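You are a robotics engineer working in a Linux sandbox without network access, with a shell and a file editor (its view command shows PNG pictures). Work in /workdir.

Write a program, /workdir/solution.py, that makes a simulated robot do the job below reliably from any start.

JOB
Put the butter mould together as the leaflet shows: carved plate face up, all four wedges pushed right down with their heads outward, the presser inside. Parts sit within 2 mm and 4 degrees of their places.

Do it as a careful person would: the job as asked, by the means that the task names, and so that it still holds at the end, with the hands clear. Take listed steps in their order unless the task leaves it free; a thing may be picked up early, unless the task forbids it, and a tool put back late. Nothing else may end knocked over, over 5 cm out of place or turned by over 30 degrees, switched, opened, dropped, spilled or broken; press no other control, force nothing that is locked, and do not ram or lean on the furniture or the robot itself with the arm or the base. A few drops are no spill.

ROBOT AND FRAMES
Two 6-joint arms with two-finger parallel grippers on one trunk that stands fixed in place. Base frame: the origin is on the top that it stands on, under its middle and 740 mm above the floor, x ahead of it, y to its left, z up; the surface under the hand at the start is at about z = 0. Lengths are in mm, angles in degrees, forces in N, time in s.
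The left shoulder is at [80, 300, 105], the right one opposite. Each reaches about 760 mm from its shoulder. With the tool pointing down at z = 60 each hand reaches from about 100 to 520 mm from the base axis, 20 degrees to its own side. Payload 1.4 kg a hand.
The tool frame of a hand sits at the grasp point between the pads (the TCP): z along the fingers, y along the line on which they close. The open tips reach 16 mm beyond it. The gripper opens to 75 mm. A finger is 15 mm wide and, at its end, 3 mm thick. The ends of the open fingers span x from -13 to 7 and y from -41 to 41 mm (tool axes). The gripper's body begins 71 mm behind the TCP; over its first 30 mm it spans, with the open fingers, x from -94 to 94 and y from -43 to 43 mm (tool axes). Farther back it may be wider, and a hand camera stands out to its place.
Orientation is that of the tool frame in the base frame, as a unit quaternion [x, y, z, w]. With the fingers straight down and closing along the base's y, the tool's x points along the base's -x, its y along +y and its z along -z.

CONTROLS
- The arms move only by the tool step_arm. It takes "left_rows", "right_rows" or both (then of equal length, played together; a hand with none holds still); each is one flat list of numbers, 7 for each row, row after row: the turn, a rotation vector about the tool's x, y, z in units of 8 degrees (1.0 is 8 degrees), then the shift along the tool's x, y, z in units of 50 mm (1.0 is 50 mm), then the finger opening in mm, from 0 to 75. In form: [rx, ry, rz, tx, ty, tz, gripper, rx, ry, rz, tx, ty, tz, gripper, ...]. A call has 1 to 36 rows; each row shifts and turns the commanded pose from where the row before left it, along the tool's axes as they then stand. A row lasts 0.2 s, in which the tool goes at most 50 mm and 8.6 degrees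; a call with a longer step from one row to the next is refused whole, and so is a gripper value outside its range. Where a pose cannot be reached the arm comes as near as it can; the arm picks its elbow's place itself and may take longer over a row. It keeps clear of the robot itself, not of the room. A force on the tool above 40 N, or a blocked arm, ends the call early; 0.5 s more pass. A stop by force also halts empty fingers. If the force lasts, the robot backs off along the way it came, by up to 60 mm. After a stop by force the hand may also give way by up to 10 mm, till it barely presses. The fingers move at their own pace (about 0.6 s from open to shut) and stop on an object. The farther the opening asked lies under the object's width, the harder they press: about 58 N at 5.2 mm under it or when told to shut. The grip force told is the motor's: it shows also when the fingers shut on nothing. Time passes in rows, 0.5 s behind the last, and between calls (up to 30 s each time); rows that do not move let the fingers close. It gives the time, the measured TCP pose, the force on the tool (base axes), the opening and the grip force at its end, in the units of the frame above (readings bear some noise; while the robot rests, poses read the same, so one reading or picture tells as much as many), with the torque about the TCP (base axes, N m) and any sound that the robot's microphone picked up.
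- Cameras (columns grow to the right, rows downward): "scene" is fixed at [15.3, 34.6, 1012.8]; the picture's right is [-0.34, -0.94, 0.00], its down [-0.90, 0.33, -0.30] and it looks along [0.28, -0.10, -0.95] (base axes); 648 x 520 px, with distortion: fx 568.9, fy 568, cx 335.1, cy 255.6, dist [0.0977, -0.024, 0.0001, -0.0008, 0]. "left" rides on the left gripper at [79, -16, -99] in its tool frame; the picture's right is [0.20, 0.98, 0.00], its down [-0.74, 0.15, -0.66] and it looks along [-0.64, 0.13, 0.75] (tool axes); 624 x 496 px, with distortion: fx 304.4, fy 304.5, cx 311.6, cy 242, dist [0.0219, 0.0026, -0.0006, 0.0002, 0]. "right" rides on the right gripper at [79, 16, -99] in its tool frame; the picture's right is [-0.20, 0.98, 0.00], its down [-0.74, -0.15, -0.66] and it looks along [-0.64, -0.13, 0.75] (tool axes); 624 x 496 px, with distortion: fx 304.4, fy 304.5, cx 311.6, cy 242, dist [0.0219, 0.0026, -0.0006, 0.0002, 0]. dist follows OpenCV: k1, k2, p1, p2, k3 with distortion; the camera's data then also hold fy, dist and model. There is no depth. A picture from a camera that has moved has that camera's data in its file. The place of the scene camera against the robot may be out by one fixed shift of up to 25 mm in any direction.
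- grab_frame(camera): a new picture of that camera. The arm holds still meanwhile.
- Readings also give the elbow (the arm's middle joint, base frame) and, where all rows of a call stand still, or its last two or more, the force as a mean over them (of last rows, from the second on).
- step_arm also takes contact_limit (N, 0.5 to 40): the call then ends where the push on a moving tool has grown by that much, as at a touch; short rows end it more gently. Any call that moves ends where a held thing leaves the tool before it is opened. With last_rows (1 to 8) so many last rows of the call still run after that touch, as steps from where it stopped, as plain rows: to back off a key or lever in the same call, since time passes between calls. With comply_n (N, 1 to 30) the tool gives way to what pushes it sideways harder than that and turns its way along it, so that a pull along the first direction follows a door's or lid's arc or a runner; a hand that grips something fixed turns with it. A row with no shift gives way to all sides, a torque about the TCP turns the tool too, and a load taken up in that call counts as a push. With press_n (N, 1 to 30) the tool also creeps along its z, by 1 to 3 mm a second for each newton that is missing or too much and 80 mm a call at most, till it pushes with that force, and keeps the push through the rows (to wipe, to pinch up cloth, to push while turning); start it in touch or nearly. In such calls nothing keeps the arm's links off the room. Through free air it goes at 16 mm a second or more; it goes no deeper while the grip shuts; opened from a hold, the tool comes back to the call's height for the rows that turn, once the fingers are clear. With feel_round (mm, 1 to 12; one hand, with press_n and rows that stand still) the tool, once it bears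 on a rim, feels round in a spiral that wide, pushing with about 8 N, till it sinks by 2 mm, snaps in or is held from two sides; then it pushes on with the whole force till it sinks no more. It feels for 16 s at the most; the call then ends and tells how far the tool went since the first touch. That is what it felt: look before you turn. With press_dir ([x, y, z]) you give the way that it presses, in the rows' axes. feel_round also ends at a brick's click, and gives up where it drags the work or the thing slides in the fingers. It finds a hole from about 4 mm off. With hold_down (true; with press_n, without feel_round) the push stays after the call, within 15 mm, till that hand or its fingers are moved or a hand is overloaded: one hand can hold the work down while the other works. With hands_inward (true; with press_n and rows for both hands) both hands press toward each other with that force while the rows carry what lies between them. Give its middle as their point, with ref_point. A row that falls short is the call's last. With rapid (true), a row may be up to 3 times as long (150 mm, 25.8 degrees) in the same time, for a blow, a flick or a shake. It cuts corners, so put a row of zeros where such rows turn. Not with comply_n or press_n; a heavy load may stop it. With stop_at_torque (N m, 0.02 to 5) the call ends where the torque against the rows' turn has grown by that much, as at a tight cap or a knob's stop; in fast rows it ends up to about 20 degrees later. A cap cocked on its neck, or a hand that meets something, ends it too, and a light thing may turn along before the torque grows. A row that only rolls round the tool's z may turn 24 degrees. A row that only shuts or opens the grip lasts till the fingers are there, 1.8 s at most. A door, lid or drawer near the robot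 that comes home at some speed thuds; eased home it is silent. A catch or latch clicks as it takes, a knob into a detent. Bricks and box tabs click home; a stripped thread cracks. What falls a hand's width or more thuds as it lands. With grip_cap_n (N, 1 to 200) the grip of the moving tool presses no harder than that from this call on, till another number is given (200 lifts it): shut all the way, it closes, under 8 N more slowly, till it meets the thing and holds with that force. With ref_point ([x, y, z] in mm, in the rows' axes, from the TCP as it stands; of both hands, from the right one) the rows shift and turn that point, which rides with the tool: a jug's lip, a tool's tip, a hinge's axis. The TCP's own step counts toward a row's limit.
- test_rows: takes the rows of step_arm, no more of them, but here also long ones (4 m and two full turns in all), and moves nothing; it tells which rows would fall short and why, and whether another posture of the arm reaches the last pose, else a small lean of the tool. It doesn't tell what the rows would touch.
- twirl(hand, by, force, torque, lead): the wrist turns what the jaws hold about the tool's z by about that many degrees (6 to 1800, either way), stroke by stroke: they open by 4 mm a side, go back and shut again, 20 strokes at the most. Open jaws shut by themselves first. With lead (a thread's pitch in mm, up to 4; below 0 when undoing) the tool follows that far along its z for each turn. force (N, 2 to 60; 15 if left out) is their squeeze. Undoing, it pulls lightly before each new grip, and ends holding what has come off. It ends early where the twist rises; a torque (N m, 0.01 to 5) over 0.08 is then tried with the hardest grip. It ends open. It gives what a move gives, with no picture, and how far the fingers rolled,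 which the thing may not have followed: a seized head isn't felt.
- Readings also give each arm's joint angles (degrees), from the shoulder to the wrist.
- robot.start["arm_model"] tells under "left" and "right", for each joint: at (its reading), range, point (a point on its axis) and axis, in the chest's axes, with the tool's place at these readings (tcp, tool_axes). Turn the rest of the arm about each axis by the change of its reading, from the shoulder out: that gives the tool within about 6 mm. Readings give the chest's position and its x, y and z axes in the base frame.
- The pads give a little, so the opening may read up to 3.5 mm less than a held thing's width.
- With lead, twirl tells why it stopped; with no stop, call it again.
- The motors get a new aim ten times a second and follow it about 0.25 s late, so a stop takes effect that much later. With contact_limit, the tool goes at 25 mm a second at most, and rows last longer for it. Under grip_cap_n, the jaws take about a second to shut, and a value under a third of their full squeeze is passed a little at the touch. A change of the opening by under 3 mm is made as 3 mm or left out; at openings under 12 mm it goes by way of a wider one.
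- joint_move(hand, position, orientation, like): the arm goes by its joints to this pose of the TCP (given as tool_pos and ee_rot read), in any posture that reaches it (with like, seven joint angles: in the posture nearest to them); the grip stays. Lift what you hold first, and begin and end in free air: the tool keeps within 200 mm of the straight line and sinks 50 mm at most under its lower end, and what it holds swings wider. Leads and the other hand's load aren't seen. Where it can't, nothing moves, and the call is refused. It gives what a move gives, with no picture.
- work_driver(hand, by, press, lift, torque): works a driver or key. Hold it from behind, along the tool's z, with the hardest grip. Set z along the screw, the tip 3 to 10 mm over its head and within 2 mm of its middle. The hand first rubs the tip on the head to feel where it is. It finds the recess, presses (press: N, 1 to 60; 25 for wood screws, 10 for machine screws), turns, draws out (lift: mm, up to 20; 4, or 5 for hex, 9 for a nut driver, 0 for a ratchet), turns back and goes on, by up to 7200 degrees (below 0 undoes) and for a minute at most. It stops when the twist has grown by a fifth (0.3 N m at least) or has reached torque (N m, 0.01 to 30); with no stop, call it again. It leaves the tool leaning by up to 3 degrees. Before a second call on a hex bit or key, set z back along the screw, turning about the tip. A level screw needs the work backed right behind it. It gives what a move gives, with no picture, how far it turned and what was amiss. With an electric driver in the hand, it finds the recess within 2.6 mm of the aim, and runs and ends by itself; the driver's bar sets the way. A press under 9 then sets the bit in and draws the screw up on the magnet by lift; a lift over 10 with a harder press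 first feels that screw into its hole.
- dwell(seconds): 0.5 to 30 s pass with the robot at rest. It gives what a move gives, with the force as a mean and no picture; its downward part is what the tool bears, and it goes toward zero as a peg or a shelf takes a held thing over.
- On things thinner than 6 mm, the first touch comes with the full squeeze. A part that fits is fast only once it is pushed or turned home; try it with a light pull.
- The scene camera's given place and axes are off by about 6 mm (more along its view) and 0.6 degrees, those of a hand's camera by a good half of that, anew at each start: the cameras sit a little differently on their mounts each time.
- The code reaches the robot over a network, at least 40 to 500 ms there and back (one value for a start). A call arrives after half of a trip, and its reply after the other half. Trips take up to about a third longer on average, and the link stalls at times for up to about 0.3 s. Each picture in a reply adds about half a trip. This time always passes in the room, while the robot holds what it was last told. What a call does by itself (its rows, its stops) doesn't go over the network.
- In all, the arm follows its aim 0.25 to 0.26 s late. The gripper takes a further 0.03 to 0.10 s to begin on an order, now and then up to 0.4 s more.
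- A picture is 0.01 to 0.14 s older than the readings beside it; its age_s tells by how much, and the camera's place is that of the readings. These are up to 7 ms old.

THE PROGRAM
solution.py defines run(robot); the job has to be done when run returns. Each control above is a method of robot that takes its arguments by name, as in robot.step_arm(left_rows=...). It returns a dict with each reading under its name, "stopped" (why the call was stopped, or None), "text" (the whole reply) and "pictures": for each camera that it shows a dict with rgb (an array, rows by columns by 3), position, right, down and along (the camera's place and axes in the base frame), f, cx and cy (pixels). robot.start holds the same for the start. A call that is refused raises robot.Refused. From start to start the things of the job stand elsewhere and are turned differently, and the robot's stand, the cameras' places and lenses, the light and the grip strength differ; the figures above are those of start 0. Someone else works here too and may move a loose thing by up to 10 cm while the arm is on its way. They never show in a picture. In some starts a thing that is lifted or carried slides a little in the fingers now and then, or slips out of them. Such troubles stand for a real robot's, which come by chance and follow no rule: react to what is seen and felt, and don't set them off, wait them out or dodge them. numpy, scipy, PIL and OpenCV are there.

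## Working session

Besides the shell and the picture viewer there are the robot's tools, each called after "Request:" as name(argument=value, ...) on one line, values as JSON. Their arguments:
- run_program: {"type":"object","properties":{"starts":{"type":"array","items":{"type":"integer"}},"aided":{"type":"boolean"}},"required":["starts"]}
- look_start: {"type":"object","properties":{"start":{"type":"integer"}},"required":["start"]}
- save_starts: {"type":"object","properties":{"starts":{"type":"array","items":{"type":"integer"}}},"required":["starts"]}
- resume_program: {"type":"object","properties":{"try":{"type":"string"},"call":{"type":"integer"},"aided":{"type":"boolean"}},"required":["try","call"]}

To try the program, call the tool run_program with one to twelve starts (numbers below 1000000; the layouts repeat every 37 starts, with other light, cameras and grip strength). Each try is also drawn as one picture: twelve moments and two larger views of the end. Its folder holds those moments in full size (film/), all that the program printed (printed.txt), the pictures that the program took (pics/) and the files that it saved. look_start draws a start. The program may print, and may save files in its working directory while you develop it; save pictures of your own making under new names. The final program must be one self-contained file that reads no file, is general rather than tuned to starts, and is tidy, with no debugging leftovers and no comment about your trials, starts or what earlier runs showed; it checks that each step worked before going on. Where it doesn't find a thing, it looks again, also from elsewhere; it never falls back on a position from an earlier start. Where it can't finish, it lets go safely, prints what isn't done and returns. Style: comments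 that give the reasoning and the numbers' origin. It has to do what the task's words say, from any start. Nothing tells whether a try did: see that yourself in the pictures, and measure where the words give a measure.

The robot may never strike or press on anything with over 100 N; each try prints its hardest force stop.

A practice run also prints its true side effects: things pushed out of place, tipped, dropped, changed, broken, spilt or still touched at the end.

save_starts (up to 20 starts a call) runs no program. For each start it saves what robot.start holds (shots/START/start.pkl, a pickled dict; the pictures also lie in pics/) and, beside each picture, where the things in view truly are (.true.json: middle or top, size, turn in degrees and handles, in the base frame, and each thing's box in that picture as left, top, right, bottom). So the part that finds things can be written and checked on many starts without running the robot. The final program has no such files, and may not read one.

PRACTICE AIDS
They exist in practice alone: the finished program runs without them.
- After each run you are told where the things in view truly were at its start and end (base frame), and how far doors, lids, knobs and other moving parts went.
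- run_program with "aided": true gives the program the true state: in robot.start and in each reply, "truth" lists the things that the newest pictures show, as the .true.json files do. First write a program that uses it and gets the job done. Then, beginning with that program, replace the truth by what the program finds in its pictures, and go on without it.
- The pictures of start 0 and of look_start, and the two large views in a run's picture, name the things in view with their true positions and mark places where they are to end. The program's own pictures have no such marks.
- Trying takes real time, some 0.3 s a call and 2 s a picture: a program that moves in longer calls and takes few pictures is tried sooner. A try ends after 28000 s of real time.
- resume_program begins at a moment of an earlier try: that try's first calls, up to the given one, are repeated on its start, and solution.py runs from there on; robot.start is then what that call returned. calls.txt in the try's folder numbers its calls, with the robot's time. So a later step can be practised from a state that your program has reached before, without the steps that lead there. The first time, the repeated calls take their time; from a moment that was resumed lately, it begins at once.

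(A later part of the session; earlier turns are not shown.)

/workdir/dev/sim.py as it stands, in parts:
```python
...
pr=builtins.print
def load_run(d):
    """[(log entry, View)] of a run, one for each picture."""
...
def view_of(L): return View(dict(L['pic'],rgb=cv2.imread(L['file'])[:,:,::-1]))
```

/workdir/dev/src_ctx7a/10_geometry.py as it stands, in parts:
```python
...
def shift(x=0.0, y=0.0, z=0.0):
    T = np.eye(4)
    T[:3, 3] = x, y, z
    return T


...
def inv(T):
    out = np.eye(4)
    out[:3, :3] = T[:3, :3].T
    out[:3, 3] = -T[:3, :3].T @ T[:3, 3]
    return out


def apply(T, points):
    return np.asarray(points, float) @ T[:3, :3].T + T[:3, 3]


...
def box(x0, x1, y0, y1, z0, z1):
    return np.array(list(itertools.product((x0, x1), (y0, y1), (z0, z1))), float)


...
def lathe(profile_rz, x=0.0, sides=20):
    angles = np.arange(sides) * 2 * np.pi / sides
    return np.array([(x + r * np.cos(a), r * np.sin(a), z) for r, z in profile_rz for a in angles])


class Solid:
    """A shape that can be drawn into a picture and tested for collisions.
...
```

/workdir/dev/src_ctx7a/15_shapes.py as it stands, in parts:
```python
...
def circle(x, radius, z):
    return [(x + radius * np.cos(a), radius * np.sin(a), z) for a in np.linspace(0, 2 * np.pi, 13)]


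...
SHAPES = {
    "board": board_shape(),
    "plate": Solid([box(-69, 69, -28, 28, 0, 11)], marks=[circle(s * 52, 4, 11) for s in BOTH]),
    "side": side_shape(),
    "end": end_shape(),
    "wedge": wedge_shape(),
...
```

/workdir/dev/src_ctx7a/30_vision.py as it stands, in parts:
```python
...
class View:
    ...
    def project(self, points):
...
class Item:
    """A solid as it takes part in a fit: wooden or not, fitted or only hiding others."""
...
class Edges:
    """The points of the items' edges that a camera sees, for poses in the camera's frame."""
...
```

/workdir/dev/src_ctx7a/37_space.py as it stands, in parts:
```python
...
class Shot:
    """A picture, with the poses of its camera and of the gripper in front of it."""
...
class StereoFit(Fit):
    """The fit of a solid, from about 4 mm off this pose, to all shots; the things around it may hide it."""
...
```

View /workdir/runs/020_start63/film.png

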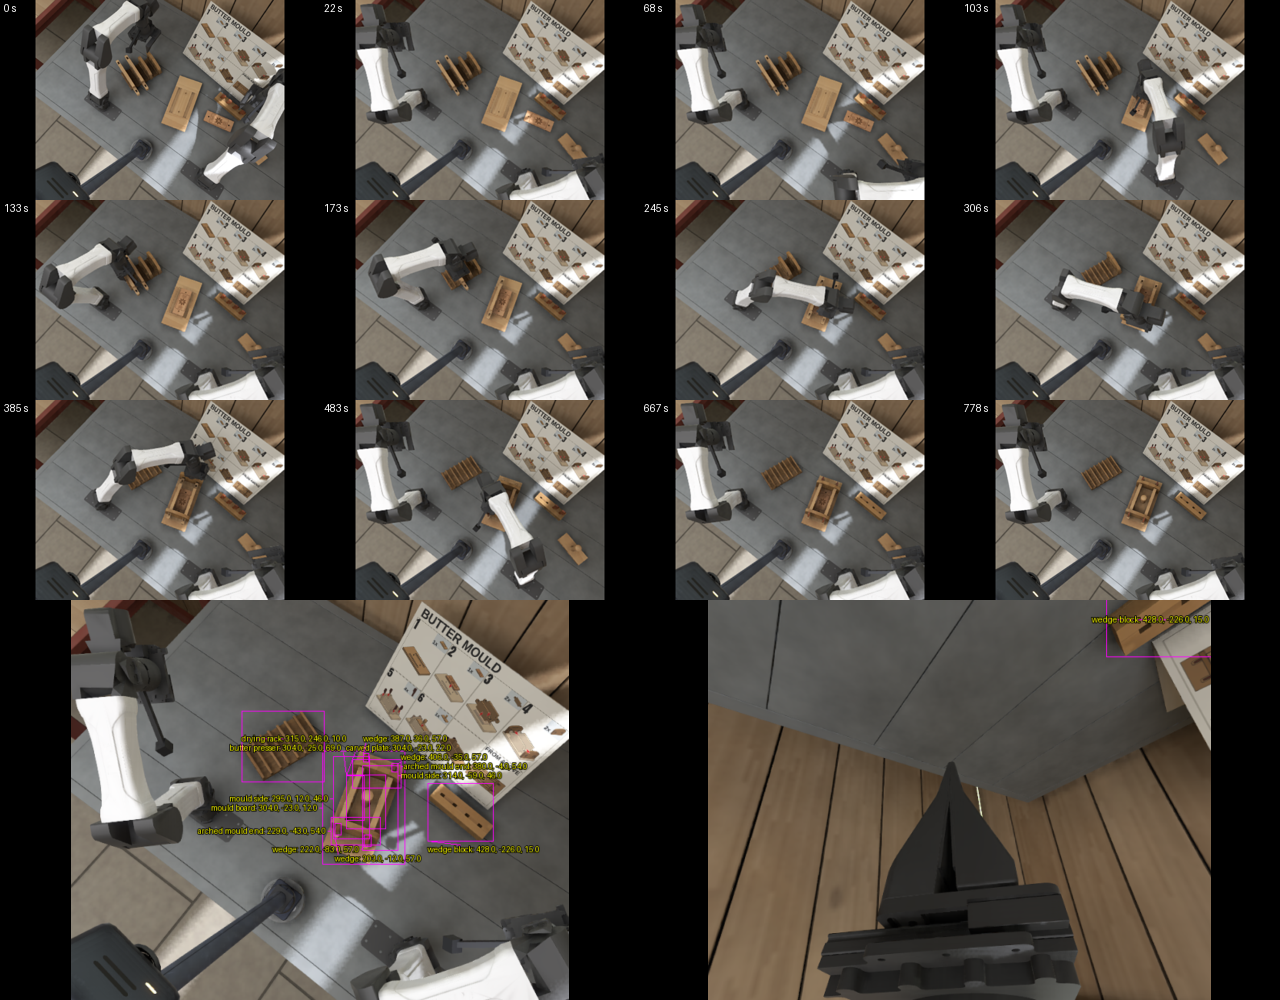

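```bash
cd /workdir && cat dev/sim.py dev/hunt_lib.py && cat dev/src/37_space.py && ls runs/019_start20 runs/019_start20/pics | head -20 && tail -22 runs/019_start20/debug.txt | cut -c1-220
```

```text
"""Loads src (+debug helpers) and sets up a bench from a saved layout, no robot."""
import sys,pickle,glob,numpy as np
g={}
src=''.join(open(f).read()+'\n' for f in sorted(glob.glob('/workdir/dev/src/*.py')))
if 'def run(' not in src: src+='def run(robot): pass\n'
open('/tmp/simsrc.py','w').write(src+open('/workdir/dev/debug.py').read())
exec(compile(open('/tmp/simsrc.py').read(),'/tmp/simsrc.py','exec'),globals())
LAY=pickle.load(open('/workdir/dev/layouts.pkl','rb'))
class Still:
    def __init__(s,S): s.start=pickle.load(open(f'/workdir/shots/{S}/start.pkl','rb'))
def bench_for(S):
    b=Bench(Still(S)); truth_survey(b,LAY[S%37]); return b
import builtins, os
pr=builtins.print
def load_run(d):
    """[(log entry, View)] of a run, one for each picture."""
    log=pickle.load(open(d+'/log.pkl','rb')); files=[f for f in sorted(glob.glob(d+'/pics/*.png')) if not os.path.basename(f).startswith('000') and 'scene' not in f]
    out=[];calls=[]
    for L in log:
        key=(L['side'],tuple(L['pic']['position']))
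        if not calls or calls[-1]!=(key,L['call']): calls.append((key,L['call']))
        L['file']=files[len(calls)-1] if len(calls)<=len(files) else None
    return log
def view_of(L): return View(dict(L['pic'],rgb=cv2.imread(L['file'])[:,:,::-1]))
import sys; sys.path.insert(0,'/workdir/dev')
from sim import *
class Fake:
    def __init__(s,start): s.start=start; s.next=None
    def grab_frame(s,camera): return {'pictures':{camera:s.next}}
def load_drop(S,n):
    D=pickle.load(open(f'/workdir/runs/018_start{S}/drop{n}.pkl','rb')); st=D['state']
    r=Fake(st['start']); b=Bench(r); keys=list(b.belief.slots); b.values.clear()
    for k,v in zip(keys,st['values']):
        if v is not None: b.values[k]=v
    b.belief.covariance=st['cov'].copy()
    for t,p in zip(b.things,st['parents']): t.parent=None if p is None else b.things[p]
    for h,(q,qs,g) in zip(b.hands,st['hands']): h.q,h.q_seen,h.gap=q,qs,g
    return D,b,r
def draw(shots,solids,poses,point,size=300,z=1.3):
    ims=[]
    for sh in shots:
        v=sh.view; im=(255*(np.clip(v.rgb[:,:,::-1],0,255)/255.)**.75).astype(np.uint8); im=cv2.resize(im,None,fx=z,fy=z,interpolation=cv2.INTER_CUBIC)
        if solids:
            items=[Item(s) for s in solids]+[Item(s,False,False) for s in GRIPPER]
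            e=Edges(v,items,inv(sh.camera)@[*poses,*sh.gripper],3)
            for (u,w),o in zip((e.pixels+.5)*z-.5,e.owner): cv2.circle(im,(int(u*8),int(w*8)),4,(0,255,0) if o==0 else (255,200,0),-1,cv2.LINE_AA,3)
        c=(v.project(apply(inv(sh.camera),[point]))[0]*z).astype(int)
        im=cv2.copyMakeBorder(im,size,size,size,size,0); c=np.clip(c,0,np.array(im.shape[1::-1])-2*size)+size
        ims.append(np.ascontiguousarray(im[c[1]-size//2:c[1]+size//2,c[0]-size//2:c[0]+size//2][::-1,::-1]))
    return np.hstack(ims)

# ---------------------------------------------------------------------------
# Finding a part that has fallen and may lie in any way, from several pictures
# ---------------------------------------------------------------------------


class Shot:
    """A picture, with the poses of its camera and of the gripper in front of it."""

    def __init__(self, view, camera, gripper):
        self.view, self.camera, self.gripper = view, camera, gripper


class StereoFit(Fit):
    """The fit of a solid, from about 4 mm off this pose, to all shots; the things around it may hide it."""

    def __init__(self, shots, solid, pose, around):
        half = np.ptp(solid.corners, axis=0) / 2
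        doubt = np.r_[4, 4, 4, np.degrees(4 / np.sqrt(half @ half - half ** 2))]
        others = [thing.pose() for thing in around]
        self.pose_at = lambda x: pose @ shift(*solid.middle) @ pose_of(x[:6] * doubt) @ shift(*-solid.middle)

        def poses_of(x):
            # Each camera's place is known to about 1 mm.
            return [inv(shift(*slack) @ shot.camera) @ [self.pose_at(x), *others, *shot.gripper]
                    for shot, slack in zip(shots, x[6:].reshape(-1, 3))]

        items = [Item(solid), *(Item(thing.solid, False) for thing in around), *GRIPPER_ITEMS]
        super().__init__([shot.view for shot in shots], items, poses_of, 6 + 3 * len(shots))
        self.search(5, 600).polish()
        self.pose, self.share = self.pose_at(self.x), self.found[0] / max(self.count[0], 1)
        self.merit = 2 * self.found[0] - self.count[0]


class EdgeSpace:
    """For each cell of space round a point, and each direction: how well the shots agree on an unexplained edge."""

    CELL, REACH, HEIGHT = 3.5, 140.0, 115.0
    SLOPES = 12   # of a line in a picture
    # Forty directions, spread evenly over a half sphere by the golden angle.
    DIRECTIONS = np.array([(np.sqrt(1 - z * z) * np.cos(2.4 * k), np.sqrt(1 - z * z) * np.sin(2.4 * k), z)
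                           for k, z in enumerate(np.linspace(0.0125, 0.9875, 40))])

    def __init__(self, shots, around, point, reddish):
        span = np.arange(-self.REACH, self.REACH, self.CELL)
        z, x, y = np.meshgrid(np.arange(0, self.HEIGHT, self.CELL), point[0] + span, point[1] + span, indexing="ij")
        self.cells, self.strides = np.c_[x.ravel(), y.ravel(), z.ravel()], np.array([len(span), 1, len(span) ** 2])
        self.up = unit(np.mean([unit(shot.camera[:3, 3] - (*point, 30)) for shot in shots], 0))
        votes, witnesses = np.zeros((len(self.DIRECTIONS), len(self.cells)), np.float32), np.zeros(len(self.cells))
        for shot in shots:
            view, eye = shot.view, inv(shot.camera)
            wood, hidden = self._wood(shot, reddish)
            nearness, points = self._nearness(shot, around), apply(eye, self.cells)
            pixels = view.project(points)
            u, v = np.clip(np.rint(pixels).astype(int), 0, (view.width - 1, view.height - 1)).T
            seen = view.shows(pixels) & ~hidden[v, u]
            witnesses += seen
            near = np.flatnonzero(seen & wood[v, u])
            for row, direction in zip(votes, self.DIRECTIONS @ eye[:3, :3].T):
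                run = direction[:2] - points[near, :2] * direction[2] / points[near, 2:]
                slope = np.rint(np.arctan2(run[:, 1], run[:, 0]) * self.SLOPES / np.pi).astype(int) % self.SLOPES
                row[near] += nearness[slope, v[near], u[near]]
        self.votes = (255 * (votes / np.maximum(witnesses, 0.5 + len(shots) / 2)) ** 2).astype(np.uint16)

    @staticmethod
    def _wood(shot, reddish):
        """Where a shot shows wood or its border, and where the gripper is in the way."""
        view = shot.view
        rays = view.rays(np.dstack(np.meshgrid(np.arange(view.width), np.arange(view.height))).reshape(-1, 2))
        hidden = np.any([np.isfinite(solid.first_hit(inv(T)[:3, 3], rays @ T[:3, :3], 2.0))
                         for solid, T in zip(GRIPPER, inv(shot.camera) @ shot.gripper)], 0).reshape(view.height, -1)
        top = ~hidden & (view.warmth < np.percentile(view.warmth[~hidden], 35))
        wood = view.warmth > view.warmth[top].mean() + 0.1
        if reddish:
            # Against the top, log(red * blue / green ** 2) is about 0.16 on a wedge and -0.1 on the pale wood.
            redness = np.log(cv2.GaussianBlur(view.rgb, (0, 0), 1.0) + 6) @ (1, -2, 1)
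            wood &= redness > redness[top].mean() + 0.03
        return cv2.dilate(np.uint8(wood), np.ones((9, 9))) > 0, hidden

    def _nearness(self, shot, around):
        """For each slope, a picture of how near an edge is that none of the things around explains."""
        # Steps of brightness count by their ratio, so that shade and sun are alike.
        soft = 1000 * np.log(cv2.GaussianBlur(shot.view.rgb, (0, 0), 0.8) + 15)
        dx, dy = (cv2.Sobel(soft, cv2.CV_32F, *order, scale=1 / 8) for order in ((1, 0), (0, 1)))
        edge = cv2.Canny(np.int16(dx), np.int16(dy), 15, 28, L2gradient=True)
        xx, xy, yy = (cv2.GaussianBlur((a * b).sum(-1), (0, 0), 1.2) for a, b in ((dx, dx), (dx, dy), (dy, dy)))
        slope = 0.5 * np.arctan2(2 * xy, xx - yy) + np.pi / 2
        if around:
            known = Edges(shot.view, [Item(thing.solid) for thing in around],
                          [inv(shot.camera) @ thing.pose() for thing in around], 1)
            for pixel, run in zip(known.pixels, known.normals[:, ::-1] * (2, -2)):
                cv2.line(edge, np.int32(pixel - run), np.int32(pixel + run), 0, 2)
        others = [np.uint8((edge == 0) | (np.abs(np.sin(slope - angle)) > 0.4))
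                  for angle in np.arange(self.SLOPES) * np.pi / self.SLOPES]
        return np.exp(-(np.array([cv2.distanceTransform(layer, cv2.DIST_L2, 3) for layer in others]) / 4) ** 2)

    def poses(self, solid):
        """For many turns of a solid, the pose in which its upper edges collect the most votes; the best first."""
        random, size = np.random.default_rng(0), len(self.cells)
        sharp = random.permutation(np.flatnonzero(solid.bend > 35))
        points, faces = solid.points[sharp] - solid.middle, np.array([solid.face_a[sharp], solid.face_b[sharp]])
        margin = int((solid.radius / self.CELL + 2) * self.strides.sum())
        votes, found = np.pad(self.votes, ((0, 0), (margin, margin))), []
        # So many random turns come within about 6 degrees of any turn.
        for R in Rotation.from_quat(random.standard_normal((12000, 4))).as_matrix():
            chosen = np.flatnonzero((faces @ (self.up @ R)).max(0) > 0.3)[:60]
            starts = margin + np.rint(points[chosen] @ R.T / self.CELL).astype(int) @ self.strides
            rows = np.abs(solid.tangents[sharp[chosen]] @ R.T @ self.DIRECTIONS.T).argmax(1)
            # A loose part lies on the top or on something, so its lowest corner is under 50 mm.
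            lowest = ((solid.corners - solid.middle) @ R[2]).min()
            low, high = (min(max(int((z - lowest) / self.CELL), 0) * self.strides[2], size) for z in (-3, 50))
            if high > low:
                total = np.zeros(high - low, np.uint16)
                for row, start in zip(rows, starts):
                    total += votes[row, start + low:start + high]
                T = shift(*self.cells[low + total.argmax()])
                T[:3, :3] = R
                found.append((total.max() / len(chosen), T @ shift(*-solid.middle)))
        return [T for _, T in sorted(found, key=lambda entry: -entry[0])]
runs/019_start20:
calls.txt
debug.txt
film
film.png
log.pkl
look000.jpg
look001.jpg
look002.jpg
look003.jpg
look004.jpg
look005.jpg
look006.jpg
look007.jpg
look008.jpg
look009.jpg
look010.jpg
look011.jpg
look012.jpg
look013.jpg
  look 119 r call 328 (0.5s) boa 12/0.83 pla 21/0.90 sid 42/0.90 end 55/0.84 wed 43/0.95 rac 722/0.92 | pre 190/0.94
  look 120 r call 330 (0.5s) boa 24/1.00 pla 12/1.00 sid 57/0.93 sid 3/1.00 end 64/0.73 end 10/0.70 wed 12/1.00 wed 41/0.98 rac 697/0.93 | pre 190/0.94
  look 121 r call 332 (0.5s) boa 27/0.78 pla 11/1.00 sid 60/0.95 sid 3/1.00 end 67/0.70 end 11/0.73 wed 15/1.00 wed 38/0.97 wed 2/1.00 rac 684/0.92 | pre 189/0.94
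  brought c332 t579 [-0.08 -0.95 -0.03 -0.08  0.24  0.07] inhand [0.64 0.08 1.31 0.28 0.18 0.04]
    lower_in [-0.08 -0.95 68.97 -0.08  0.24  0.07]
    lower_in [ 0.21  0.63 62.54 -0.08 -0.01  0.01]
    lower_in [ 0.31 -0.08 53.06 -0.27  0.26  0.15]
    lower_in [ 0.29 -0.33 44.75 -0.19  0.1  -0.25]
    lower_in [-0.64  0.8  27.85  0.01  0.04  0.04]
    lower_in [-0.23  1.09 11.95 -0.07  0.12  0.15]
    lower_in [ 0.74  1.59  2.43  0.2  -0.27  0.03]
    feel_for_middle [-2.73  0.39  4.87  0.69 -0.41  0.03]
    feel_for_middle [ 1.64  1.79  7.66 -0.53  0.86 -0.11]
  down c342 t596 [ 0.03  2.6   3.23  0.36 -0.34  0.1 ] [1.2 2.  1.6]
  look 122 r call 347 (0.4s) boa 20/0.65 sid 57/0.96 sid 88/0.90 end 129/0.84 end 10/0.60 wed 31/0.97 wed 39/1.00 wed 2/1.00 rac 660/0.92 | pre 85/0.91
    done [ 1.29  0.65  2.41  0.38 -0.17  0.11]
  look 123 l call 350 (0.4s) boa 123/1.00 sid 120/0.80 sid 104/0.96 end 85/0.92 end 125/0.88 wed 23/0.96 wed 27/0.67 wed 81/0.90 pre 91/0.45 blo 162/0.99
  look 124 l call 352 (1.6s) REJ boa 288/0.97 sid 157/0.89 sid 130/0.67 end 142/0.74 end 105/0.99 wed 31/0.94 wed 36/0.86 wed 50/0.92 wed 60/0.92 pre 106/0.22 rac 24/0.50 | boa 288/0.96 sid 156/0.88 sid 131/0.66 end 142/
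  look 125 l call 354 (0.3s) boa 187/0.70 sid 96/0.96 sid 148/0.83 end 72/0.93 end 117/0.88 wed 67/0.94 wed 5/0.60 wed 32/0.94 wed 28/1.00 pre 99/0.83
  look 126 l call 356 (0.4s) boa 241/0.93 sid 148/0.91 sid 136/0.73 end 105/0.88 end 105/0.91 wed 32/0.97 wed 54/0.78 wed 37/0.81 pre 107/0.28 rac 9/0.89
  HUNT c356 t629 [357.71 127.41] 4 (1s) pla 0/0.00 sid 520/0.92 sid 519/0.81 end 387/0.91 end 448/0.92 wed 149/0.94 wed 93/0.91 wed 144/0.92 wed 167/0.92 pre 383/0.88
END c357 t634 real 848
```

```bash
cd /workdir && cat dev/src/30_vision.py
```

```text
# ---------------------------------------------------------------------------
# Seeing: the edges of known shapes are fitted to the edges in a picture
# ---------------------------------------------------------------------------


class View:
    """One picture with its lens, and the pose that the robot gives for it."""

    def __init__(self, picture):
        self.rgb = np.asarray(picture["rgb"]).astype(np.float32)
        self.height, self.width = self.rgb.shape[:2]
        self.focal = np.array([picture["f"], picture.get("fy", picture["f"])], float)
        self.centre = np.array([picture["cx"], picture["cy"]], float)
        self.dist = np.array(picture.get("dist", np.zeros(5)), float)
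        self.given = shift(*picture["position"])
        axes = np.array([picture["right"], picture["down"], picture["along"]], float).T
        self.given[:3, :3] = Rotation.from_matrix(axes).as_matrix()
        # Red against blue tells wood (about 0.35) from the grey top and the
        # black fingers (about 0), in sun and in shade alike.
        soft = cv2.GaussianBlur(self.rgb, (0, 0), 0.8)
        self.warmth = (soft[..., 0] - soft[..., 2]) / (soft[..., 0] + soft[..., 2] + 12)
        self.layers = np.dstack([self.rgb, self.warmth])

    def project(self, points):
        x, y = (points[..., :2] / np.maximum(points[..., 2:], 1.0)).T
        r2 = np.minimum(x * x + y * y, 4.0)
        k1, k2, p1, p2, k3 = self.dist
        radial = 1 + r2 * (k1 + r2 * (k2 + r2 * k3))
        u = x * radial + 2 * p1 * x * y + p2 * (r2 + 2 * x * x)
        v = y * radial + 2 * p2 * x * y + p1 * (r2 + 2 * y * y)
        return np.array([u, v]).T * self.focal + self.centre

    def rays(self, pixels):
        plain = ((np.asarray(pixels, float) - self.centre) / self.focal).reshape(-1, 1, 2)
        return np.c_[cv2.undistortPoints(plain, np.eye(3), self.dist)[:, 0], np.ones(len(plain))]

    def on_top(self, rays):
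        """Which rays end on the open top, short of the leaflet and the wooden walls."""
        rays, eye = rays @ self.given[:3, :3].T, self.given[:3, 3]
        x, y, _ = (eye + rays * eye[2] / np.maximum(-rays[:, 2:], 1e-6)).T
        return (x > -40) & (x < 640) & (np.abs(y) < 700)

    def shows(self, pixels, border=3):
        return np.all((pixels >= border) & (pixels <= [self.width - 1 - border, self.height - 1 - border]), -1)


def sample(image, pixels):
    pixels = pixels.astype(np.float32)
    return cv2.remap(image, pixels[..., 0], pixels[..., 1], cv2.INTER_LINEAR, borderMode=cv2.BORDER_REPLICATE)


class Item:
    """A solid as it takes part in a fit: wooden or not, fitted or only hiding others."""

    def __init__(self, solid, fitted=True, wooden=True, grow=0.0):
        self.solid, self.fitted, self.wooden, self.grow = solid, fitted, wooden, grow


GRIPPER_ITEMS = [Item(solid, False, False, 1.2) for solid in GRIPPER]


class Edges:
    """The points of the items' edges that a camera sees, for poses in the camera's frame."""

    def __init__(self, view, items, poses, spacing):
        owner, index, points, tangents, outward = [], [], [], [], []
        for k, (item, T) in enumerate(zip(items, poses)):
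            if not item.fitted:
                continue
            solid = item.solid
            sight = unit(inv(T)[:3, 3] - solid.points)
            a, b = (solid.face_a * sight).sum(1), (solid.face_b * sight).sum(1)
            rim = (a * b < 0) & (solid.bend > 0)
            # Gentle bends show as an outline only, and so does all of a black finger.
            crease = (np.minimum(a, b) > 0) & (np.abs(solid.bend) > 35) & item.wooden
            P = apply(T, solid.points)
            chosen = np.flatnonzero((rim | crease) & (P[:, 2] > 30) & view.shows(view.project(P)))
            owner.append(np.full(len(chosen), k))
            index.append(chosen)
            points.append(P[chosen])
            tangents.append(solid.tangents[chosen] @ T[:3, :3].T)
            outward.append(((solid.face_a + solid.face_b) * rim[:, None])[chosen] @ T[:3, :3].T)
        self.owner, self.index = np.concatenate(owner), np.concatenate(index)
        self.points, tangents, outward = np.vstack(points), np.vstack(tangents), np.vstack(outward)
        self.pixels = view.project(self.points)
        run = view.project(self.points + tangents) - self.pixels
        self.normals = unit(run)[:, ::-1] * [1, -1]
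        side = ((view.project(self.points + 0.1 * outward) - self.pixels) * self.normals).sum(1)
        self.normals[side < 0] *= -1
        self.rim = np.abs(outward).sum(1) > 0
        self.foreshortened = np.linalg.norm(run, axis=1) * self.points[:, 2] / view.focal[0] < 0.2
        self.bare = np.zeros(len(self.owner), bool)
        if not len(self.owner):
            return
        # One point for each cell of the picture, so that far things count no more than they show.
        cell = np.c_[self.pixels // spacing, self.owner, np.abs(self.normals[:, 0]) > 0.7]
        self._keep(np.isin(np.arange(len(cell)), np.unique(cell, axis=0, return_index=True)[1]) & ~self.foreshortened)
        if not len(self.owner):
            return
        seen, covered = np.ones(len(self.owner), bool), np.zeros(len(self.owner), bool)
        beside = view.rays(self.pixels + 2.5 * self.normals)
        for k, (item, T) in enumerate(zip(items, poses)):
            eye = inv(T)[:3, 3]
            hit = item.solid.first_hit(eye, self.points @ T[:3, :3], -0.05 if item.fitted else item.grow)
            seen &= hit > 1 - 0.5 / self.points[:, 2]
            if item.wooden:
                covered |= np.isfinite(item.solid.first_hit(eye, beside @ T[:3, :3]))
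        # Where wood stands against the bare top, the picture must get less warm outward.
        self.bare = self.rim & ~covered & view.on_top(beside) & np.array([item.wooden for item in items])[self.owner]
        self._keep(seen)

    def _keep(self, mask):
        for name, column in vars(self).items():
            setattr(self, name, column[mask])

    def strength(self, view, reach):
        """How much of an edge there is (0 to 1), and its gradient, at half pixels along each normal."""
        offsets = np.arange(-reach - 1.5, reach + 1.6, 0.5)
        tangents = self.normals[:, ::-1] * [1, -1]
        line = self.pixels[:, None] + offsets[:, None] * self.normals[:, None]
        profile = sum(sample(view.layers, line + t * tangents[:, None]) for t in (-2, -1, 0, 1, 2)) / 5
        inner, outer = profile[:, :-6] + profile[:, 1:-5] + profile[:, 2:-4], \
            profile[:, 6:] + profile[:, 5:-1] + profile[:, 4:-2]
        step = (inner - outer) / 3
        near = profile[:, 1:-5] + 2 * profile[:, 2:-4] - 2 * profile[:, 4:-2] - profile[:, 5:-1]
        gradient = np.linalg.norm(near[..., :3], axis=-1)
        contrast = np.linalg.norm(step[..., :3], axis=-1) / (np.linalg.norm(inner + outer, axis=-1) / 6 + 25)
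        any_edge = contrast ** 2 / (contrast ** 2 + 0.06 ** 2)
        wood_edge = np.clip(step[..., 3] / 0.1, 0, 1)
        return np.where(self.bare[:, None], wood_edge, 0.6 * any_edge), gradient


def edge_peaks(strength, gradient, reach):
    """The offsets of the gradient's peaks, to a fraction of a pixel, with their strengths."""
    left, middle, right = gradient[:, :-2], gradient[:, 1:-1], gradient[:, 2:]
    peak = (middle > left) & (middle >= right)
    fraction = np.clip((left - right) / np.minimum(2 * (left - 2 * middle + right), -1e-6), -0.5, 0.5)
    offsets = -reach + 0.5 * (np.arange(1, gradient.shape[1] - 1) + fraction)
    weights = np.where(peak, strength[:, 1:-1], 0)
    best = np.argsort(-weights, axis=1)[:, :max(3, int(reach * 0.6))]
    return np.take_along_axis(offsets, best, 1), np.take_along_axis(weights, best, 1)


class Fit:
    """Fits items to one or more pictures.

    poses_of(x) gives, for each picture, each item's pose in the camera's frame.
    The unknowns x are scaled so that they are expected at 0 give or take 1.
    """

    # Neighbouring points err alike, so about six of them count as one measurement.
    SHARE = 1 / 6
    BEVEL = 0.25  # mm by which a rounded edge may seem to lie off its line

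    def __init__(self, views, items, poses_of, size):
        self.views, self.items, self.poses_of = views, items, poses_of
        self.x, self.information = np.zeros(size), np.eye(size)
        self.count, self.found = np.zeros(len(items)), np.zeros(len(items))

    @property
    def poses(self):
        return self.poses_of(self.x)

    def _linearise(self, spacing):
        """The edges in each picture, and how fast each unknown moves each of their points."""
        poses = np.array(self.poses)
        nudged = np.array([self.poses_of(self.x + delta) for delta in np.eye(len(self.x)) * 0.01])
        moves = nudged @ np.linalg.inv(poses)
        sets, slopes = [Edges(view, self.items, these, spacing) for view, these in zip(self.views, poses)], []
        for k, (view, edges) in enumerate(zip(self.views, sets)):
            move = moves[:, k, edges.owner]
            moved = np.einsum("xnij,nj->xni", move[..., :3, :3], edges.points) + move[..., :3, 3]
            pixels = view.project(moved.reshape(-1, 3)).reshape(len(move), -1, 2)
            slopes.append(((pixels - edges.pixels) * edges.normals).sum(-1).T / 0.01)
        return sets, np.vstack(slopes)

    def _peaks(self, sets, reach):
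        """For each point: the offsets and strengths of the edges near it, and its own blur in pixels."""
        found = [(*edge_peaks(*edges.strength(view, reach), reach), self.BEVEL * view.focal[0] / edges.points[:, 2])
                 for view, edges in zip(self.views, sets) if len(edges.owner)]
        return [np.concatenate(column) for column in zip(*found)]

    def _descend(self, slopes, peaks, step, widths):
        """Pulls each point toward its nearest strong peaks, with a narrowing tolerance."""
        offsets, weights, blur = peaks
        for pixels in widths:
            width = np.hypot(pixels, blur)
            miss = offsets - (slopes @ step)[:, None]
            pull = weights * np.exp(-0.5 * (miss / width[:, None]) ** 2)
            total = pull.sum(1)
            trust = self.SHARE * total / (total + 0.25) / width ** 2
            wanted = (pull * miss).sum(1) / (total + 1e-9)
            information = slopes.T @ (trust[:, None] * slopes) + np.eye(len(step))
            step = step + np.linalg.solve(information, slopes.T @ (trust * wanted) - self.x - step)
        score = self.SHARE * np.log1p(pull.max(1) / 0.15).sum() - 0.5 * norm(self.x + step) ** 2
        return step, score, information, pull.max(1)

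    def search(self, within=30.0, tries=2500):
        """Tries many poses that move the edges by about within pixels at most, and takes the best."""
        sets, slopes = self._linearise(7)
        if len(slopes) < 8:
            return self
        effect, axes = np.linalg.eigh(slopes.T @ slopes / len(slopes))
        spread = axes / np.sqrt(1 + np.abs(effect) / within ** 2)
        reach = int(np.clip(2.2 * np.percentile(np.linalg.norm(slopes @ spread, axis=1), 85), 5, 60))
        width = max(1.2, reach / 10)
        peaks = offsets, weights, _ = self._peaks(sets, reach)
        grid = np.arange(-reach - 1, reach + 2)
        table = np.log1p((weights[..., None] * np.exp(-0.5 * ((offsets[..., None] - grid) / width) ** 2)).max(1) / 0.15)
        table[:, [0, -1]] = 0
        random = np.random.default_rng(0)
        steps = random.standard_normal((tries, len(self.x))) @ spread.T * random.uniform(0.3, 1.2, (tries, 1))
        steps[0] = 0
        cells = np.clip(np.rint(steps @ slopes.T).astype(int) + reach + 1, 0, len(grid) - 1)
        scores = table[np.arange(len(slopes)), cells].sum(1)
        widths = np.geomspace(1.5 * width, 1.0, 10)
        found = [self._descend(slopes, peaks, steps[k], widths) for k in [0, *np.argsort(-scores)[:14]]]
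        self.x = self.x + max(found, key=lambda result: result[1])[0]
        return self

    def polish(self, rounds=(2.0, 1.0)):
        """Settles on the nearest edges, and counts each item's points in sight and those that found one."""
        for width in rounds:
            sets, slopes = self._linearise(3)
            if len(slopes) < 8:
                return self
            step, _, self.information, match = self._descend(
                slopes, self._peaks(sets, int(2.5 * width + 1.5)), np.zeros(len(self.x)),
                np.geomspace(width, width * 0.45, 8))
            self.x = self.x + step
        owner = np.concatenate([edges.owner for edges in sets])
        self.count = np.bincount(owner, minlength=len(self.items))
        self.found = np.bincount(owner, match > 0.15, len(self.items))
        return self
```

```bash
cd /workdir && cat > /tmp/pres.py <<'E'
import sys; sys.path.insert(0,'/workdir/dev')
from sim import *
class T_:
    def __init__(s,k,p): s.kind=k; s.solid=SHAPES[k]; s.p=p
    def pose(s): return s.p
for d in sorted(glob.glob('/workdir/runs/019_*')):
    log=load_run(d); last=log[-4:]
    shots=[]
    for L in last:
        cam=L['camera']; hand=cam@inv(L['mount'])
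        shots.append(Shot(view_of(L),cam,hand@[shift(y=-L['gap']/2),shift(y=L['gap']/2),np.eye(4)]))
    things=[T_(k,p) for k,p,h in last[-1]['things']]
    B=[t for t in things if t.kind=='board'][0]
    out=[]
    for t in things:
        if t.kind in('presser','side','end','board'):
            f=StereoFit(shots,t.solid,t.p,[o for o in things if o is not t])
            out.append('%s %s %.2f'%(t.kind[:3],(inv(B.p)@f.pose)[:3,3].round(1),f.share))
    T=last[-1]['truth']; b=[t for t in T if 'board' in t['name']][0]; p=[t for t in T if 'presser' in t['name']][0]
    tr=(np.array(p['centre'])-b['centre'])@B.p[:3,:3]
    pr(d[-8:],' | '.join(out),'  truth',tr[:2].round(1))
E
python3 /tmp/pres.py
```

```text
_start16 boa [ 0.1  0.2 -0.3] 0.88 | sid [-0.2 37.5  9.5] 0.77 | sid [ -0.3 -36.5  10.3] 0.89 | end [-78.3  -0.   16. ] 0.90 | end [77.7 -0.5 15.9] 0.90 | pre [-0.5 -0.2 28.8] 0.85   truth [-0.8 -0.6]
_start17 boa [ 0.9 -0.  -0.7] 0.81 | sid [  0.4 -36.5  10.4] 0.83 | sid [ 0.3 36.9  9.9] 0.83 | end [-77.8  -0.6  16.3] 0.91 | end [77.6  0.4 15.4] 0.91 | pre [-1.   0.7 29. ] 0.85   truth [-1.8  1.3]
_start18 boa [ 0.3 -0.  -0.6] 0.87 | sid [  0.6 -36.2  10. ] 0.83 | sid [ 0.5 37.  10. ] 0.85 | end [-77.6  -0.1  16.2] 0.85 | end [78.6  0.  16.1] 0.95 | pre [-1.4  0.9 29.4] 0.90   truth [-1.5  1.6]
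_start19 boa [-0.1 -0.  -0.2] 0.82 | sid [  0.3 -36.3   9.9] 0.86 | sid [ 0.3 37.   9.8] 0.90 | end [78.3 -0.6 16.3] 0.88 | end [-77.6  -0.3  16.2] 0.86 | pre [-0.  -1.2 29. ] 0.78   truth [ 0.5 -1.3]
_start20 boa [ 0.3  0.2 -0. ] 0.92 | sid [  0.2 -36.6  10.1] 0.92 | sid [-0.3 36.7  9.8] 0.81 | end [78.2 -0.2 16. ] 0.91 | end [-77.7  -0.5  15.8] 0.92 | pre [ 2.1  0.6 28.9] 0.88   truth [2. 0.]
_start21 boa [0.2 0.4 0.1] 0.95 | sid [ 0.  37.5 10. ] 0.82 | sid [ -0.2 -35.9   9.8] 0.85 | end [-78.1   0.8  16.1] 0.89 | end [78.1  0.7 15.7] 0.91 | pre [-0.4  0.7 29.1] 0.85   truth [-0.8  1.2]
_start22 boa [-0.5 -0.2 -0.6] 0.85 | sid [  0.  -37.5   9.8] 0.84 | sid [-0.  36.9  9.9] 0.79 | end [-78.1  -0.6  15.9] 0.88 | end [78.  -0.3 16.1] 0.90 | pre [ 0.4 -1.  29.2] 0.87   truth [ 0.3 -0.9]
_start23 boa [ 0.1 -0.  -0.7] 0.95 | sid [-0.6 35.9  9.9] 0.85 | sid [  0.3 -37.    9.6] 0.84 | end [78.  -0.4 16.2] 0.86 | end [-78.3  -0.2  15.9] 0.94 | pre [ 1.  -0.  28.8] 0.86   truth [0. 0.]
_start24 boa [-0.1  0.  -0.5] 0.87 | sid [ -0.4 -36.9   9.7] 0.84 | sid [-0.2 36.4  9.8] 0.85 | end [-78.2  -0.1  15.9] 0.89 | end [77.5  0.3 16.2] 0.90 | pre [-0.7 -0.5 28.9] 0.86   truth [-0.6 -0.8]
9_start6 boa [0.2 0.4 0.2] 0.76 | sid [ 0.1 38.2 10.2] 0.85 | sid [  0.3 -36.2  11.2] 0.87 | end [78.1 -0.7 15.8] 0.85 | end [-77.7   0.1  16. ] 0.89 | pre [ 0.2  0.6 29.1] 0.85   truth [-0.1  1. ]
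```

```bash
cd /workdir && cat > /tmp/pres2.py <<'E'
import sys; sys.path.insert(0,'/workdir/dev')
from sim import *
class T_:
    def __init__(s,k,p): s.kind=k; s.solid=SHAPES[k]; s.p=p
    def pose(s): return s.p
d='/workdir/runs/019_start20'
log=load_run(d); last=log[-4:]
shots=[]
for L in last:
    cam=L['camera']; hand=cam@inv(L['mount'])
    shots.append(Shot(view_of(L),cam,hand@[shift(y=-L['gap']/2),shift(y=L['gap']/2),np.eye(4)]))
things=[T_(k,p) for k,p,h in last[-1]['things']]
t=[t for t in things if t.kind=='presser'][0]; ar=[o for o in things if o is not t]
f=StereoFit(shots,t.solid,t.p,ar); P=shift(z=-2)@f.pose
ims=[];z=4
for sh in shots:
    v=sh.view; im=(255*(np.clip(v.rgb[:,:,::-1],0,255)/255.)**.75).astype(np.uint8); im=cv2.resize(im,None,fx=z,fy=z,interpolation=cv2.INTER_CUBIC)
    e=Edges(v,[Item(t.solid)]+[Item(o.solid,False) for o in ar],inv(sh.camera)@[P]+0 if 0 else inv(sh.camera)@np.array([P,*[o.p for o in ar]]),3)
    for (u,w) in (e.pixels+.5)*z-.5: cv2.circle(im,(int(u*8),int(w*8)),7,(0,255,0),-1,cv2.LINE_AA,3)
    c=(v.project(apply(inv(sh.camera)@P,[(0,0,35)]))[0]*z).astype(int); s=300
    im=cv2.copyMakeBorder(im,s,s,s,s,0); ims.append(im[c[1]:c[1]+2*s,c[0]:c[0]+2*s][::-1,::-1])
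cv2.imwrite('/workdir/v/m.jpg',np.vstack([np.hstack(ims[:2]),np.hstack(ims[2:])]))
E
python3 /tmp/pres2.py
```

```text
(no output)
```

View /workdir/v/m.jpg

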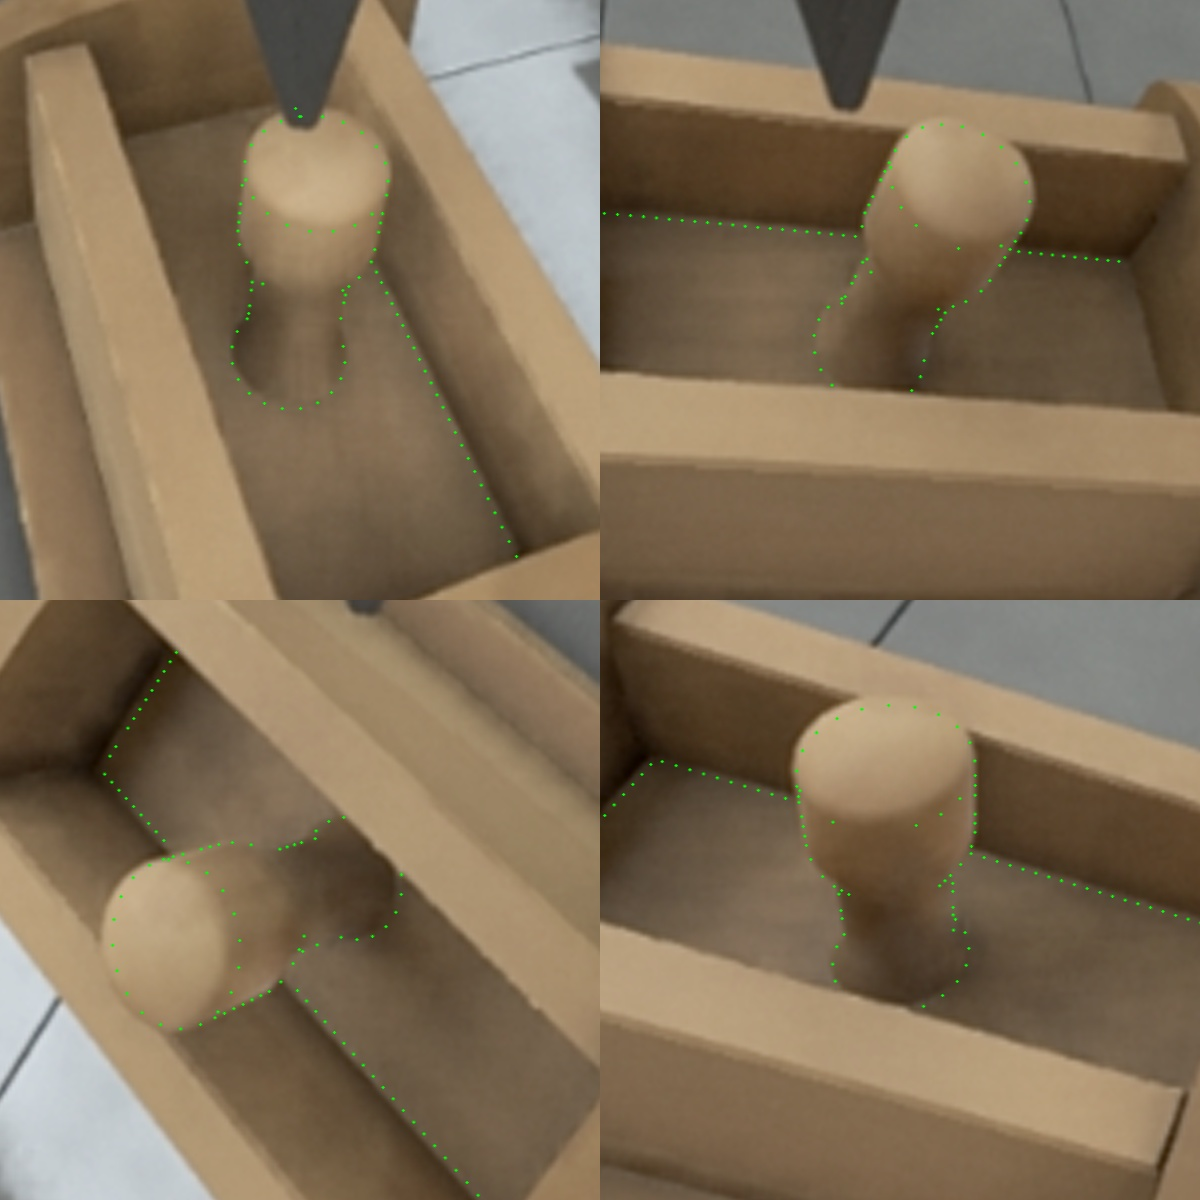

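```bash
cd /workdir && sed -n '/^def lathe/,/^class/p' dev/src/10_geometry.py | head -30; cat > /tmp/pres3.py <<'E'
import sys; sys.path.insert(0,'/workdir/dev')
from sim import *
class T_:
    def __init__(s,k,p): s.kind=k; s.solid=SHAPES[k]; s.p=p
    def pose(s): return s.p
data=[]
for d in sorted(glob.glob('/workdir/runs/019_*')):
    log=load_run(d); last=log[-4:]
    shots=[]
    for L in last:
        cam=L['camera']; hand=cam@inv(L['mount'])
        shots.append(Shot(view_of(L),cam,hand@[shift(y=-L['gap']/2),shift(y=L['gap']/2),np.eye(4)]))
    things=[T_(k,p) for k,p,h in last[-1]['things']]
    B=[t for t in things if t.kind=='board'][0]; t=[t for t in things if t.kind=='presser'][0]
    data.append((shots,B,t,[o for o in things if o is not t]))
def shape(b=12.2,c=18.6,r=10,n1=48,n2=57,R=14,h=77.5,r2=9,h2=82,rc=13):
    base = np.vstack([box(-67, 67, -26, 26, 0, 0)[::2], box(-69, 69, -28, 28, 2, b)])
    return Solid([base, lathe([(rc, b), (r, c)]), lathe([(r, c), (r, n1)]), lathe([(r, n1), (R, n2), (R, h), (r2, h2), (1, 84)])])
def test(**k):
    S=shape(**k); o=[]
    for shots,B,t,ar in data:
        f=StereoFit(shots,S,t.p,ar); o.append([*(inv(B.p)@f.pose)[:3,3],f.share,f.count[0]])
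    o=np.array(o); pr(k,'z %.2f+-%.2f share %.3f n %d'%(o[:,2].mean(),o[:,2].std(),o[:,3].mean(),o[:,4].mean()),flush=True)
for k in eval(sys.argv[1]): test(**k)
E
python3 /tmp/pres3.py "[{},dict(b=14),dict(h=80,r2=10,h2=83.3),dict(b=14,h=80,r2=10,h2=83.3),dict(b=14,c=20.5,n1=50,n2=59,h=80,r2=10,h2=83.3),dict(b=14,c=20.5,n1=50,n2=59,h=79,r2=11,h2=84-.01),dict(b=12,c=20.5,n1=50,n2=59,h=80,r2=10,h2=83.3)]"
```

```text
def lathe(profile_rz, x=0.0, sides=20):
    angles = np.arange(sides) * 2 * np.pi / sides
    return np.array([(x + r * np.cos(a), r * np.sin(a), z) for r, z in profile_rz for a in angles])


class Solid:Traceback (most recent call last):
  File "/tmp/pres3.py", line 24, in <module>
    for k in eval(sys.argv[1]): test(**k)
                                ~~~~^^^^^
  File "/tmp/pres3.py", line 22, in test
    f=StereoFit(shots,S,t.p,ar); o.append([*(inv(B.p)@f.pose)[:3,3],f.share,f.count[0]])
  File "/tmp/simsrc.py", line 2381, in stereo
    _stereo(self, shots, solid, *a); DBG.setdefault('stereo',[]).append('%s %d/%.2f'%([k for k in SHAPES if SHAPES[k] is solid][0][:3], self.count[0], self.share))
                                                                                      ~~~~~~~~~~~~~~~~~~~~~~~~~~~~~~~~~~~~~~~~~^^^
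IndexError: list index out of range
```

```bash
cd /workdir && sed -i 's/    S=shape(\*\*k); o=\[\]/    S=SHAPES["presser"]=shape(**k); o=[]/' /tmp/pres3.py && python3 /tmp/pres3.py "[{},dict(b=14),dict(h=80,r2=10,h2=83.3),dict(b=14,h=80,r2=10,h2=83.3),dict(b=14,c=20.5,n1=50,n2=59,h=80,r2=10,h2=83.3),dict(b=14,c=20.5,n1=50,n2=59,h=79,r2=11,h2=83.5),dict(b=12,c=20.5,n1=50,n2=59,h=80,r2=10,h2=83.3)]"
```

```text
{} z 29.02+-0.19 share 0.855 n 428
{'b': 14} z 27.57+-0.43 share 0.774 n 448
{'h': 80, 'r2': 10, 'h2': 83.3} z 28.52+-0.33 share 0.781 n 444
{'b': 14, 'h': 80, 'r2': 10, 'h2': 83.3} z 27.03+-0.15 share 0.800 n 465
{'b': 14, 'c': 20.5, 'n1': 50, 'n2': 59, 'h': 80, 'r2': 10, 'h2': 83.3} z 27.06+-0.15 share 0.827 n 446
{'b': 14, 'c': 20.5, 'n1': 50, 'n2': 59, 'h': 79, 'r2': 11, 'h2': 83.5} z 27.23+-0.18 share 0.787 n 457
{'b': 12, 'c': 20.5, 'n1': 50, 'n2': 59, 'h': 80, 'r2': 10, 'h2': 83.3} z 28.67+-0.47 share 0.760 n 440
```

```bash
cd /workdir && cat >> /tmp/pres3.py <<'E'
def score(k):
    S=SHAPES["presser"]=shape(**k); o=[]
    for shots,B,t,ar in data[:7]:
        f=StereoFit(shots,S,t.p,ar); o.append([(inv(B.p)@f.pose)[2,3],f.share,f.count[0]])
    o=np.array(o).mean(0); return o[1]-0.05*abs(o[0]-27),o
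k=dict(b=14,c=20.5,r=10,n1=50,n2=59,R=14,h=79.5,r2=9,h2=83.5,rc=13); best,o=score(k)
for rnd in range(2):
  for name,st in dict(h=1,r2=1.5,h2=.45,n2=1.5,n1=1.5,c=1.5,rc=1,r=.5,b=.4).items():
    for s in (-1,1):
        k2=dict(k); k2[name]+=s*st
        if k2['h2']>=84: continue
        sc,o2=score(k2)
        if sc>best+.001: best,k,o=sc,k2,o2; pr(name,k[name],round(best,3),o,flush=True); break
pr(k)
E
python3 /tmp/pres3.py "[]"
```

```text
h 80.5 0.849 [ 26.93   0.85 420.86]
n1 48.5 0.856 [ 26.93   0.86 422.57]
{'b': 14, 'c': 20.5, 'r': 10, 'n1': 48.5, 'n2': 59, 'R': 14, 'h': 80.5, 'r2': 9, 'h2': 83.5, 'rc': 13}
```

```bash
cd /workdir && cat dev/ed.py && grep -n -B6 -A6 "FORGET c300" runs/019_start19/debug.txt | cut -c1-260; grep -n -B10 -A8 "SETBACK c111" runs/019_start18/debug.txt | cut -c1-200;  grep -n -B5 -A3 "SETBACK c418" runs/019_start18/debug.txt | cut -c1-260
```

```text
def P(f): return f if f.startswith('/') else '/workdir/dev/'+f if f.startswith('src/') or f=='debug.py' else '/workdir/dev/src/'+f
def sub(f,a,b,n=1):
    f=P(f); s=open(f).read()
    if a not in s: print('NOT FOUND',f,a[:70]); return
    open(f,'w').write(s.replace(a,b,n))
def between(f,a,b,new):
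    f=P(f); s=open(f).read()
    if a not in s or (b and b not in s[s.index(a):]): print('NOT FOUND',f,a[:60],'...',b); open('/tmp/unapplied.txt','a').write(new); return
    i=s.index(a); j=s.index(b,i) if b else len(s); open(f,'w').write(s[:i]+new+s[j:])
240-    done [ 0.08 -0.59 -1.5  -0.38  0.17  1.08]
241-PLAN push 10 c288 t589
242-  look 107 r call 290 (0.5s) boa 184/0.91 pla 20/0.95 sid 96/0.75 sid 109/0.78 end 147/0.84 end 14/1.00 wed 74/0.84 wed 87/0.78 blo 147/0.96 rac 232/0.78
243-  look 108 r call 292 (0.5s) boa 187/0.93 pla 20/1.00 sid 97/0.82 sid 105/0.79 end 149/0.87 end 17/0.94 wed 71/0.80 wed 88/0.81 blo 156/0.94 rac 223/0.82
244-  look 109 r call 294 (0.5s) boa 171/0.93 pla 11/1.00 sid 86/0.79 sid 102/0.81 end 143/0.84 end 7/1.00 wed 70/0.86 wed 96/0.79 blo 137/0.99 rac 81/0.74
245-    push_home [ 0.29 -0.14  0.56 -0.16 -0.45 -0.43]
246:FORGET c300 t607 rack [403.29 224.35   0.  ]
247-  look 110 r call 300 (1.2s) REJ boa 187/0.94 pla 47/0.85 sid 168/0.77 sid 99/0.77 end 144/0.84 end 51/0.88 wed 89/0.80 blo 145/0.95 rac 67/0.52 | boa 186/0.94 pla 48/0.85 sid 169/0.78 sid 99/0.78 end 144/0.84 end 51/0.86 wed 90/0.80 blo 145/0.94 | REJ rac
248-    push_home [ 0.28  0.02  0.36  0.01 -0.47 -0.48]
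249-PLAN push 10 c300 t607
250-  look 111 r call 302 (0.4s) boa 113/0.78 pla 73/0.75 sid 148/0.74 sid 97/0.73 end 165/0.78 end 28/0.71 wed 81/0.77 wed 74/0.81 blo 215/0.93
251-  look 112 r call 304 (0.4s) boa 118/0.82 pla 77/0.69 sid 145/0.70 sid 100/0.70 end 163/0.87 end 39/0.79 wed 86/0.77 wed 71/0.85 blo 224/0.97
252-  look 113 r call 306 (0.4s) boa 110/0.85 pla 59/0.73 sid 122/0.70 sid 77/0.64 end 163/0.81 end 15/0.67 wed 96/0.86 wed 68/0.79 blo 199/0.98
103-    lower_in [ 0.28  1.62  4.42  0.73  0.04 -0.02]
104-rub side 4 z 4.4
105-  circled [-1.82  3.67  5.02  0.88  0.24  0.09] [ 0.  -0.9  2.5]
106-  look 42 l call 108 (0.2s) boa 17/0.94 pla 147/0.97 sid 111/0.97 | sid 106/0.91
107-    lower_in [-1.92  3.88  5.26  0.95  0.34  0.22]
108-    lower_in [-1.54  3.19  4.73  0.93  0.1  -0.08]
109-rub side 7 z 4.7
110-  circled [-0.8   6.78  4.75  1.3   0.16  0.27] [ 0.  -1.7  2.8]
111-  look 43 l call 111 (0.4s) boa 18/0.67 pla 151/1.00 sid 110/0.97 | sid 106/0.86 | REJ sid 106/0.86 | REJ sid 106/0.87
112-    lower_in [0.51 7.37 5.15 1.48 0.24 0.26]
113:SETBACK c111 t226 the side has gone down beside its seat
114-PLAN c115 t231 side left lean 5  width 15 from [272.43 -85.27 117.69] to board [ 0.  36.5 11. ] cost 1.1
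115-  sized up c115 t231 564
116-  look 44 l call 117 (0.4s) boa 228/0.87 pla 157/0.87 sid 171/0.73 wed 9/0.78 wed 37/0.95 wed 36/0.94 wed 34/1.00 blo 105/0.98 pre 164/0.91 | sid 106/0.92
117-  look 45 l call 119 (0.5s) boa 34/0.97 pla 156/0.99 sid 132/0.98 pre 3/0.67 | sid 106/0.87 | REJ sid 106/0.89 | REJ sid 106/0.89
118-  look 46 l call 121 (0.2s) boa 18/0.83 pla 143/0.99 sid 116/0.97 | sid 106/0.93
119-  brought c121 t241 [-0.52 -0.22 -0.69  0.18 -0.02  0.17] inhand [-0.   -0.    0.04 -0.07 -0.02  0.04]
120-    lower_in [-0.52  0.78  8.31  0.18 -0.02  0.17]
121-    lower_in [-0.67  1.    4.65  0.21 -0.17  0.12]
324-  look 142 r call 410 (0.4s) boa 193/0.92 sid 94/0.96 end 4/0.25 end 13/0.77 pre 46/0.91 blo 110/0.95
325-  look 143 r call 412 (0.4s) boa 68/0.96 blo 116/0.84
326-  look 144 r call 414 (0.8s) REJ blo 87/0.71 | REJ  | blo 87/0.71 | REJ blo 87/0.71
327-  grasped gap 43.6 err [-0.02  0.    1.81  0.    0.08  0.  ]
328-  look 145 r call 418 (0.6s) REJ boa 13/0.77 | REJ blo 54/0.57 | REJ blo 52/0.52 | REJ blo 52/0.50
329:SETBACK c418 t762 the block is not where it was
330-PLAN c421 t767 block right lean 0  width 44 from [ 313.22 -198.71  135.06] to table [ 448.7  -276.07    0.  ] cost 0.6
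331-  look 146 r call 423 (0.3s) boa 130/0.98 sid 64/0.66 end 89/0.85 wed 14/0.79 | blo 55/1.00
332-  look 147 r call 425 (0.2s) REJ  | blo 55/0.91
```

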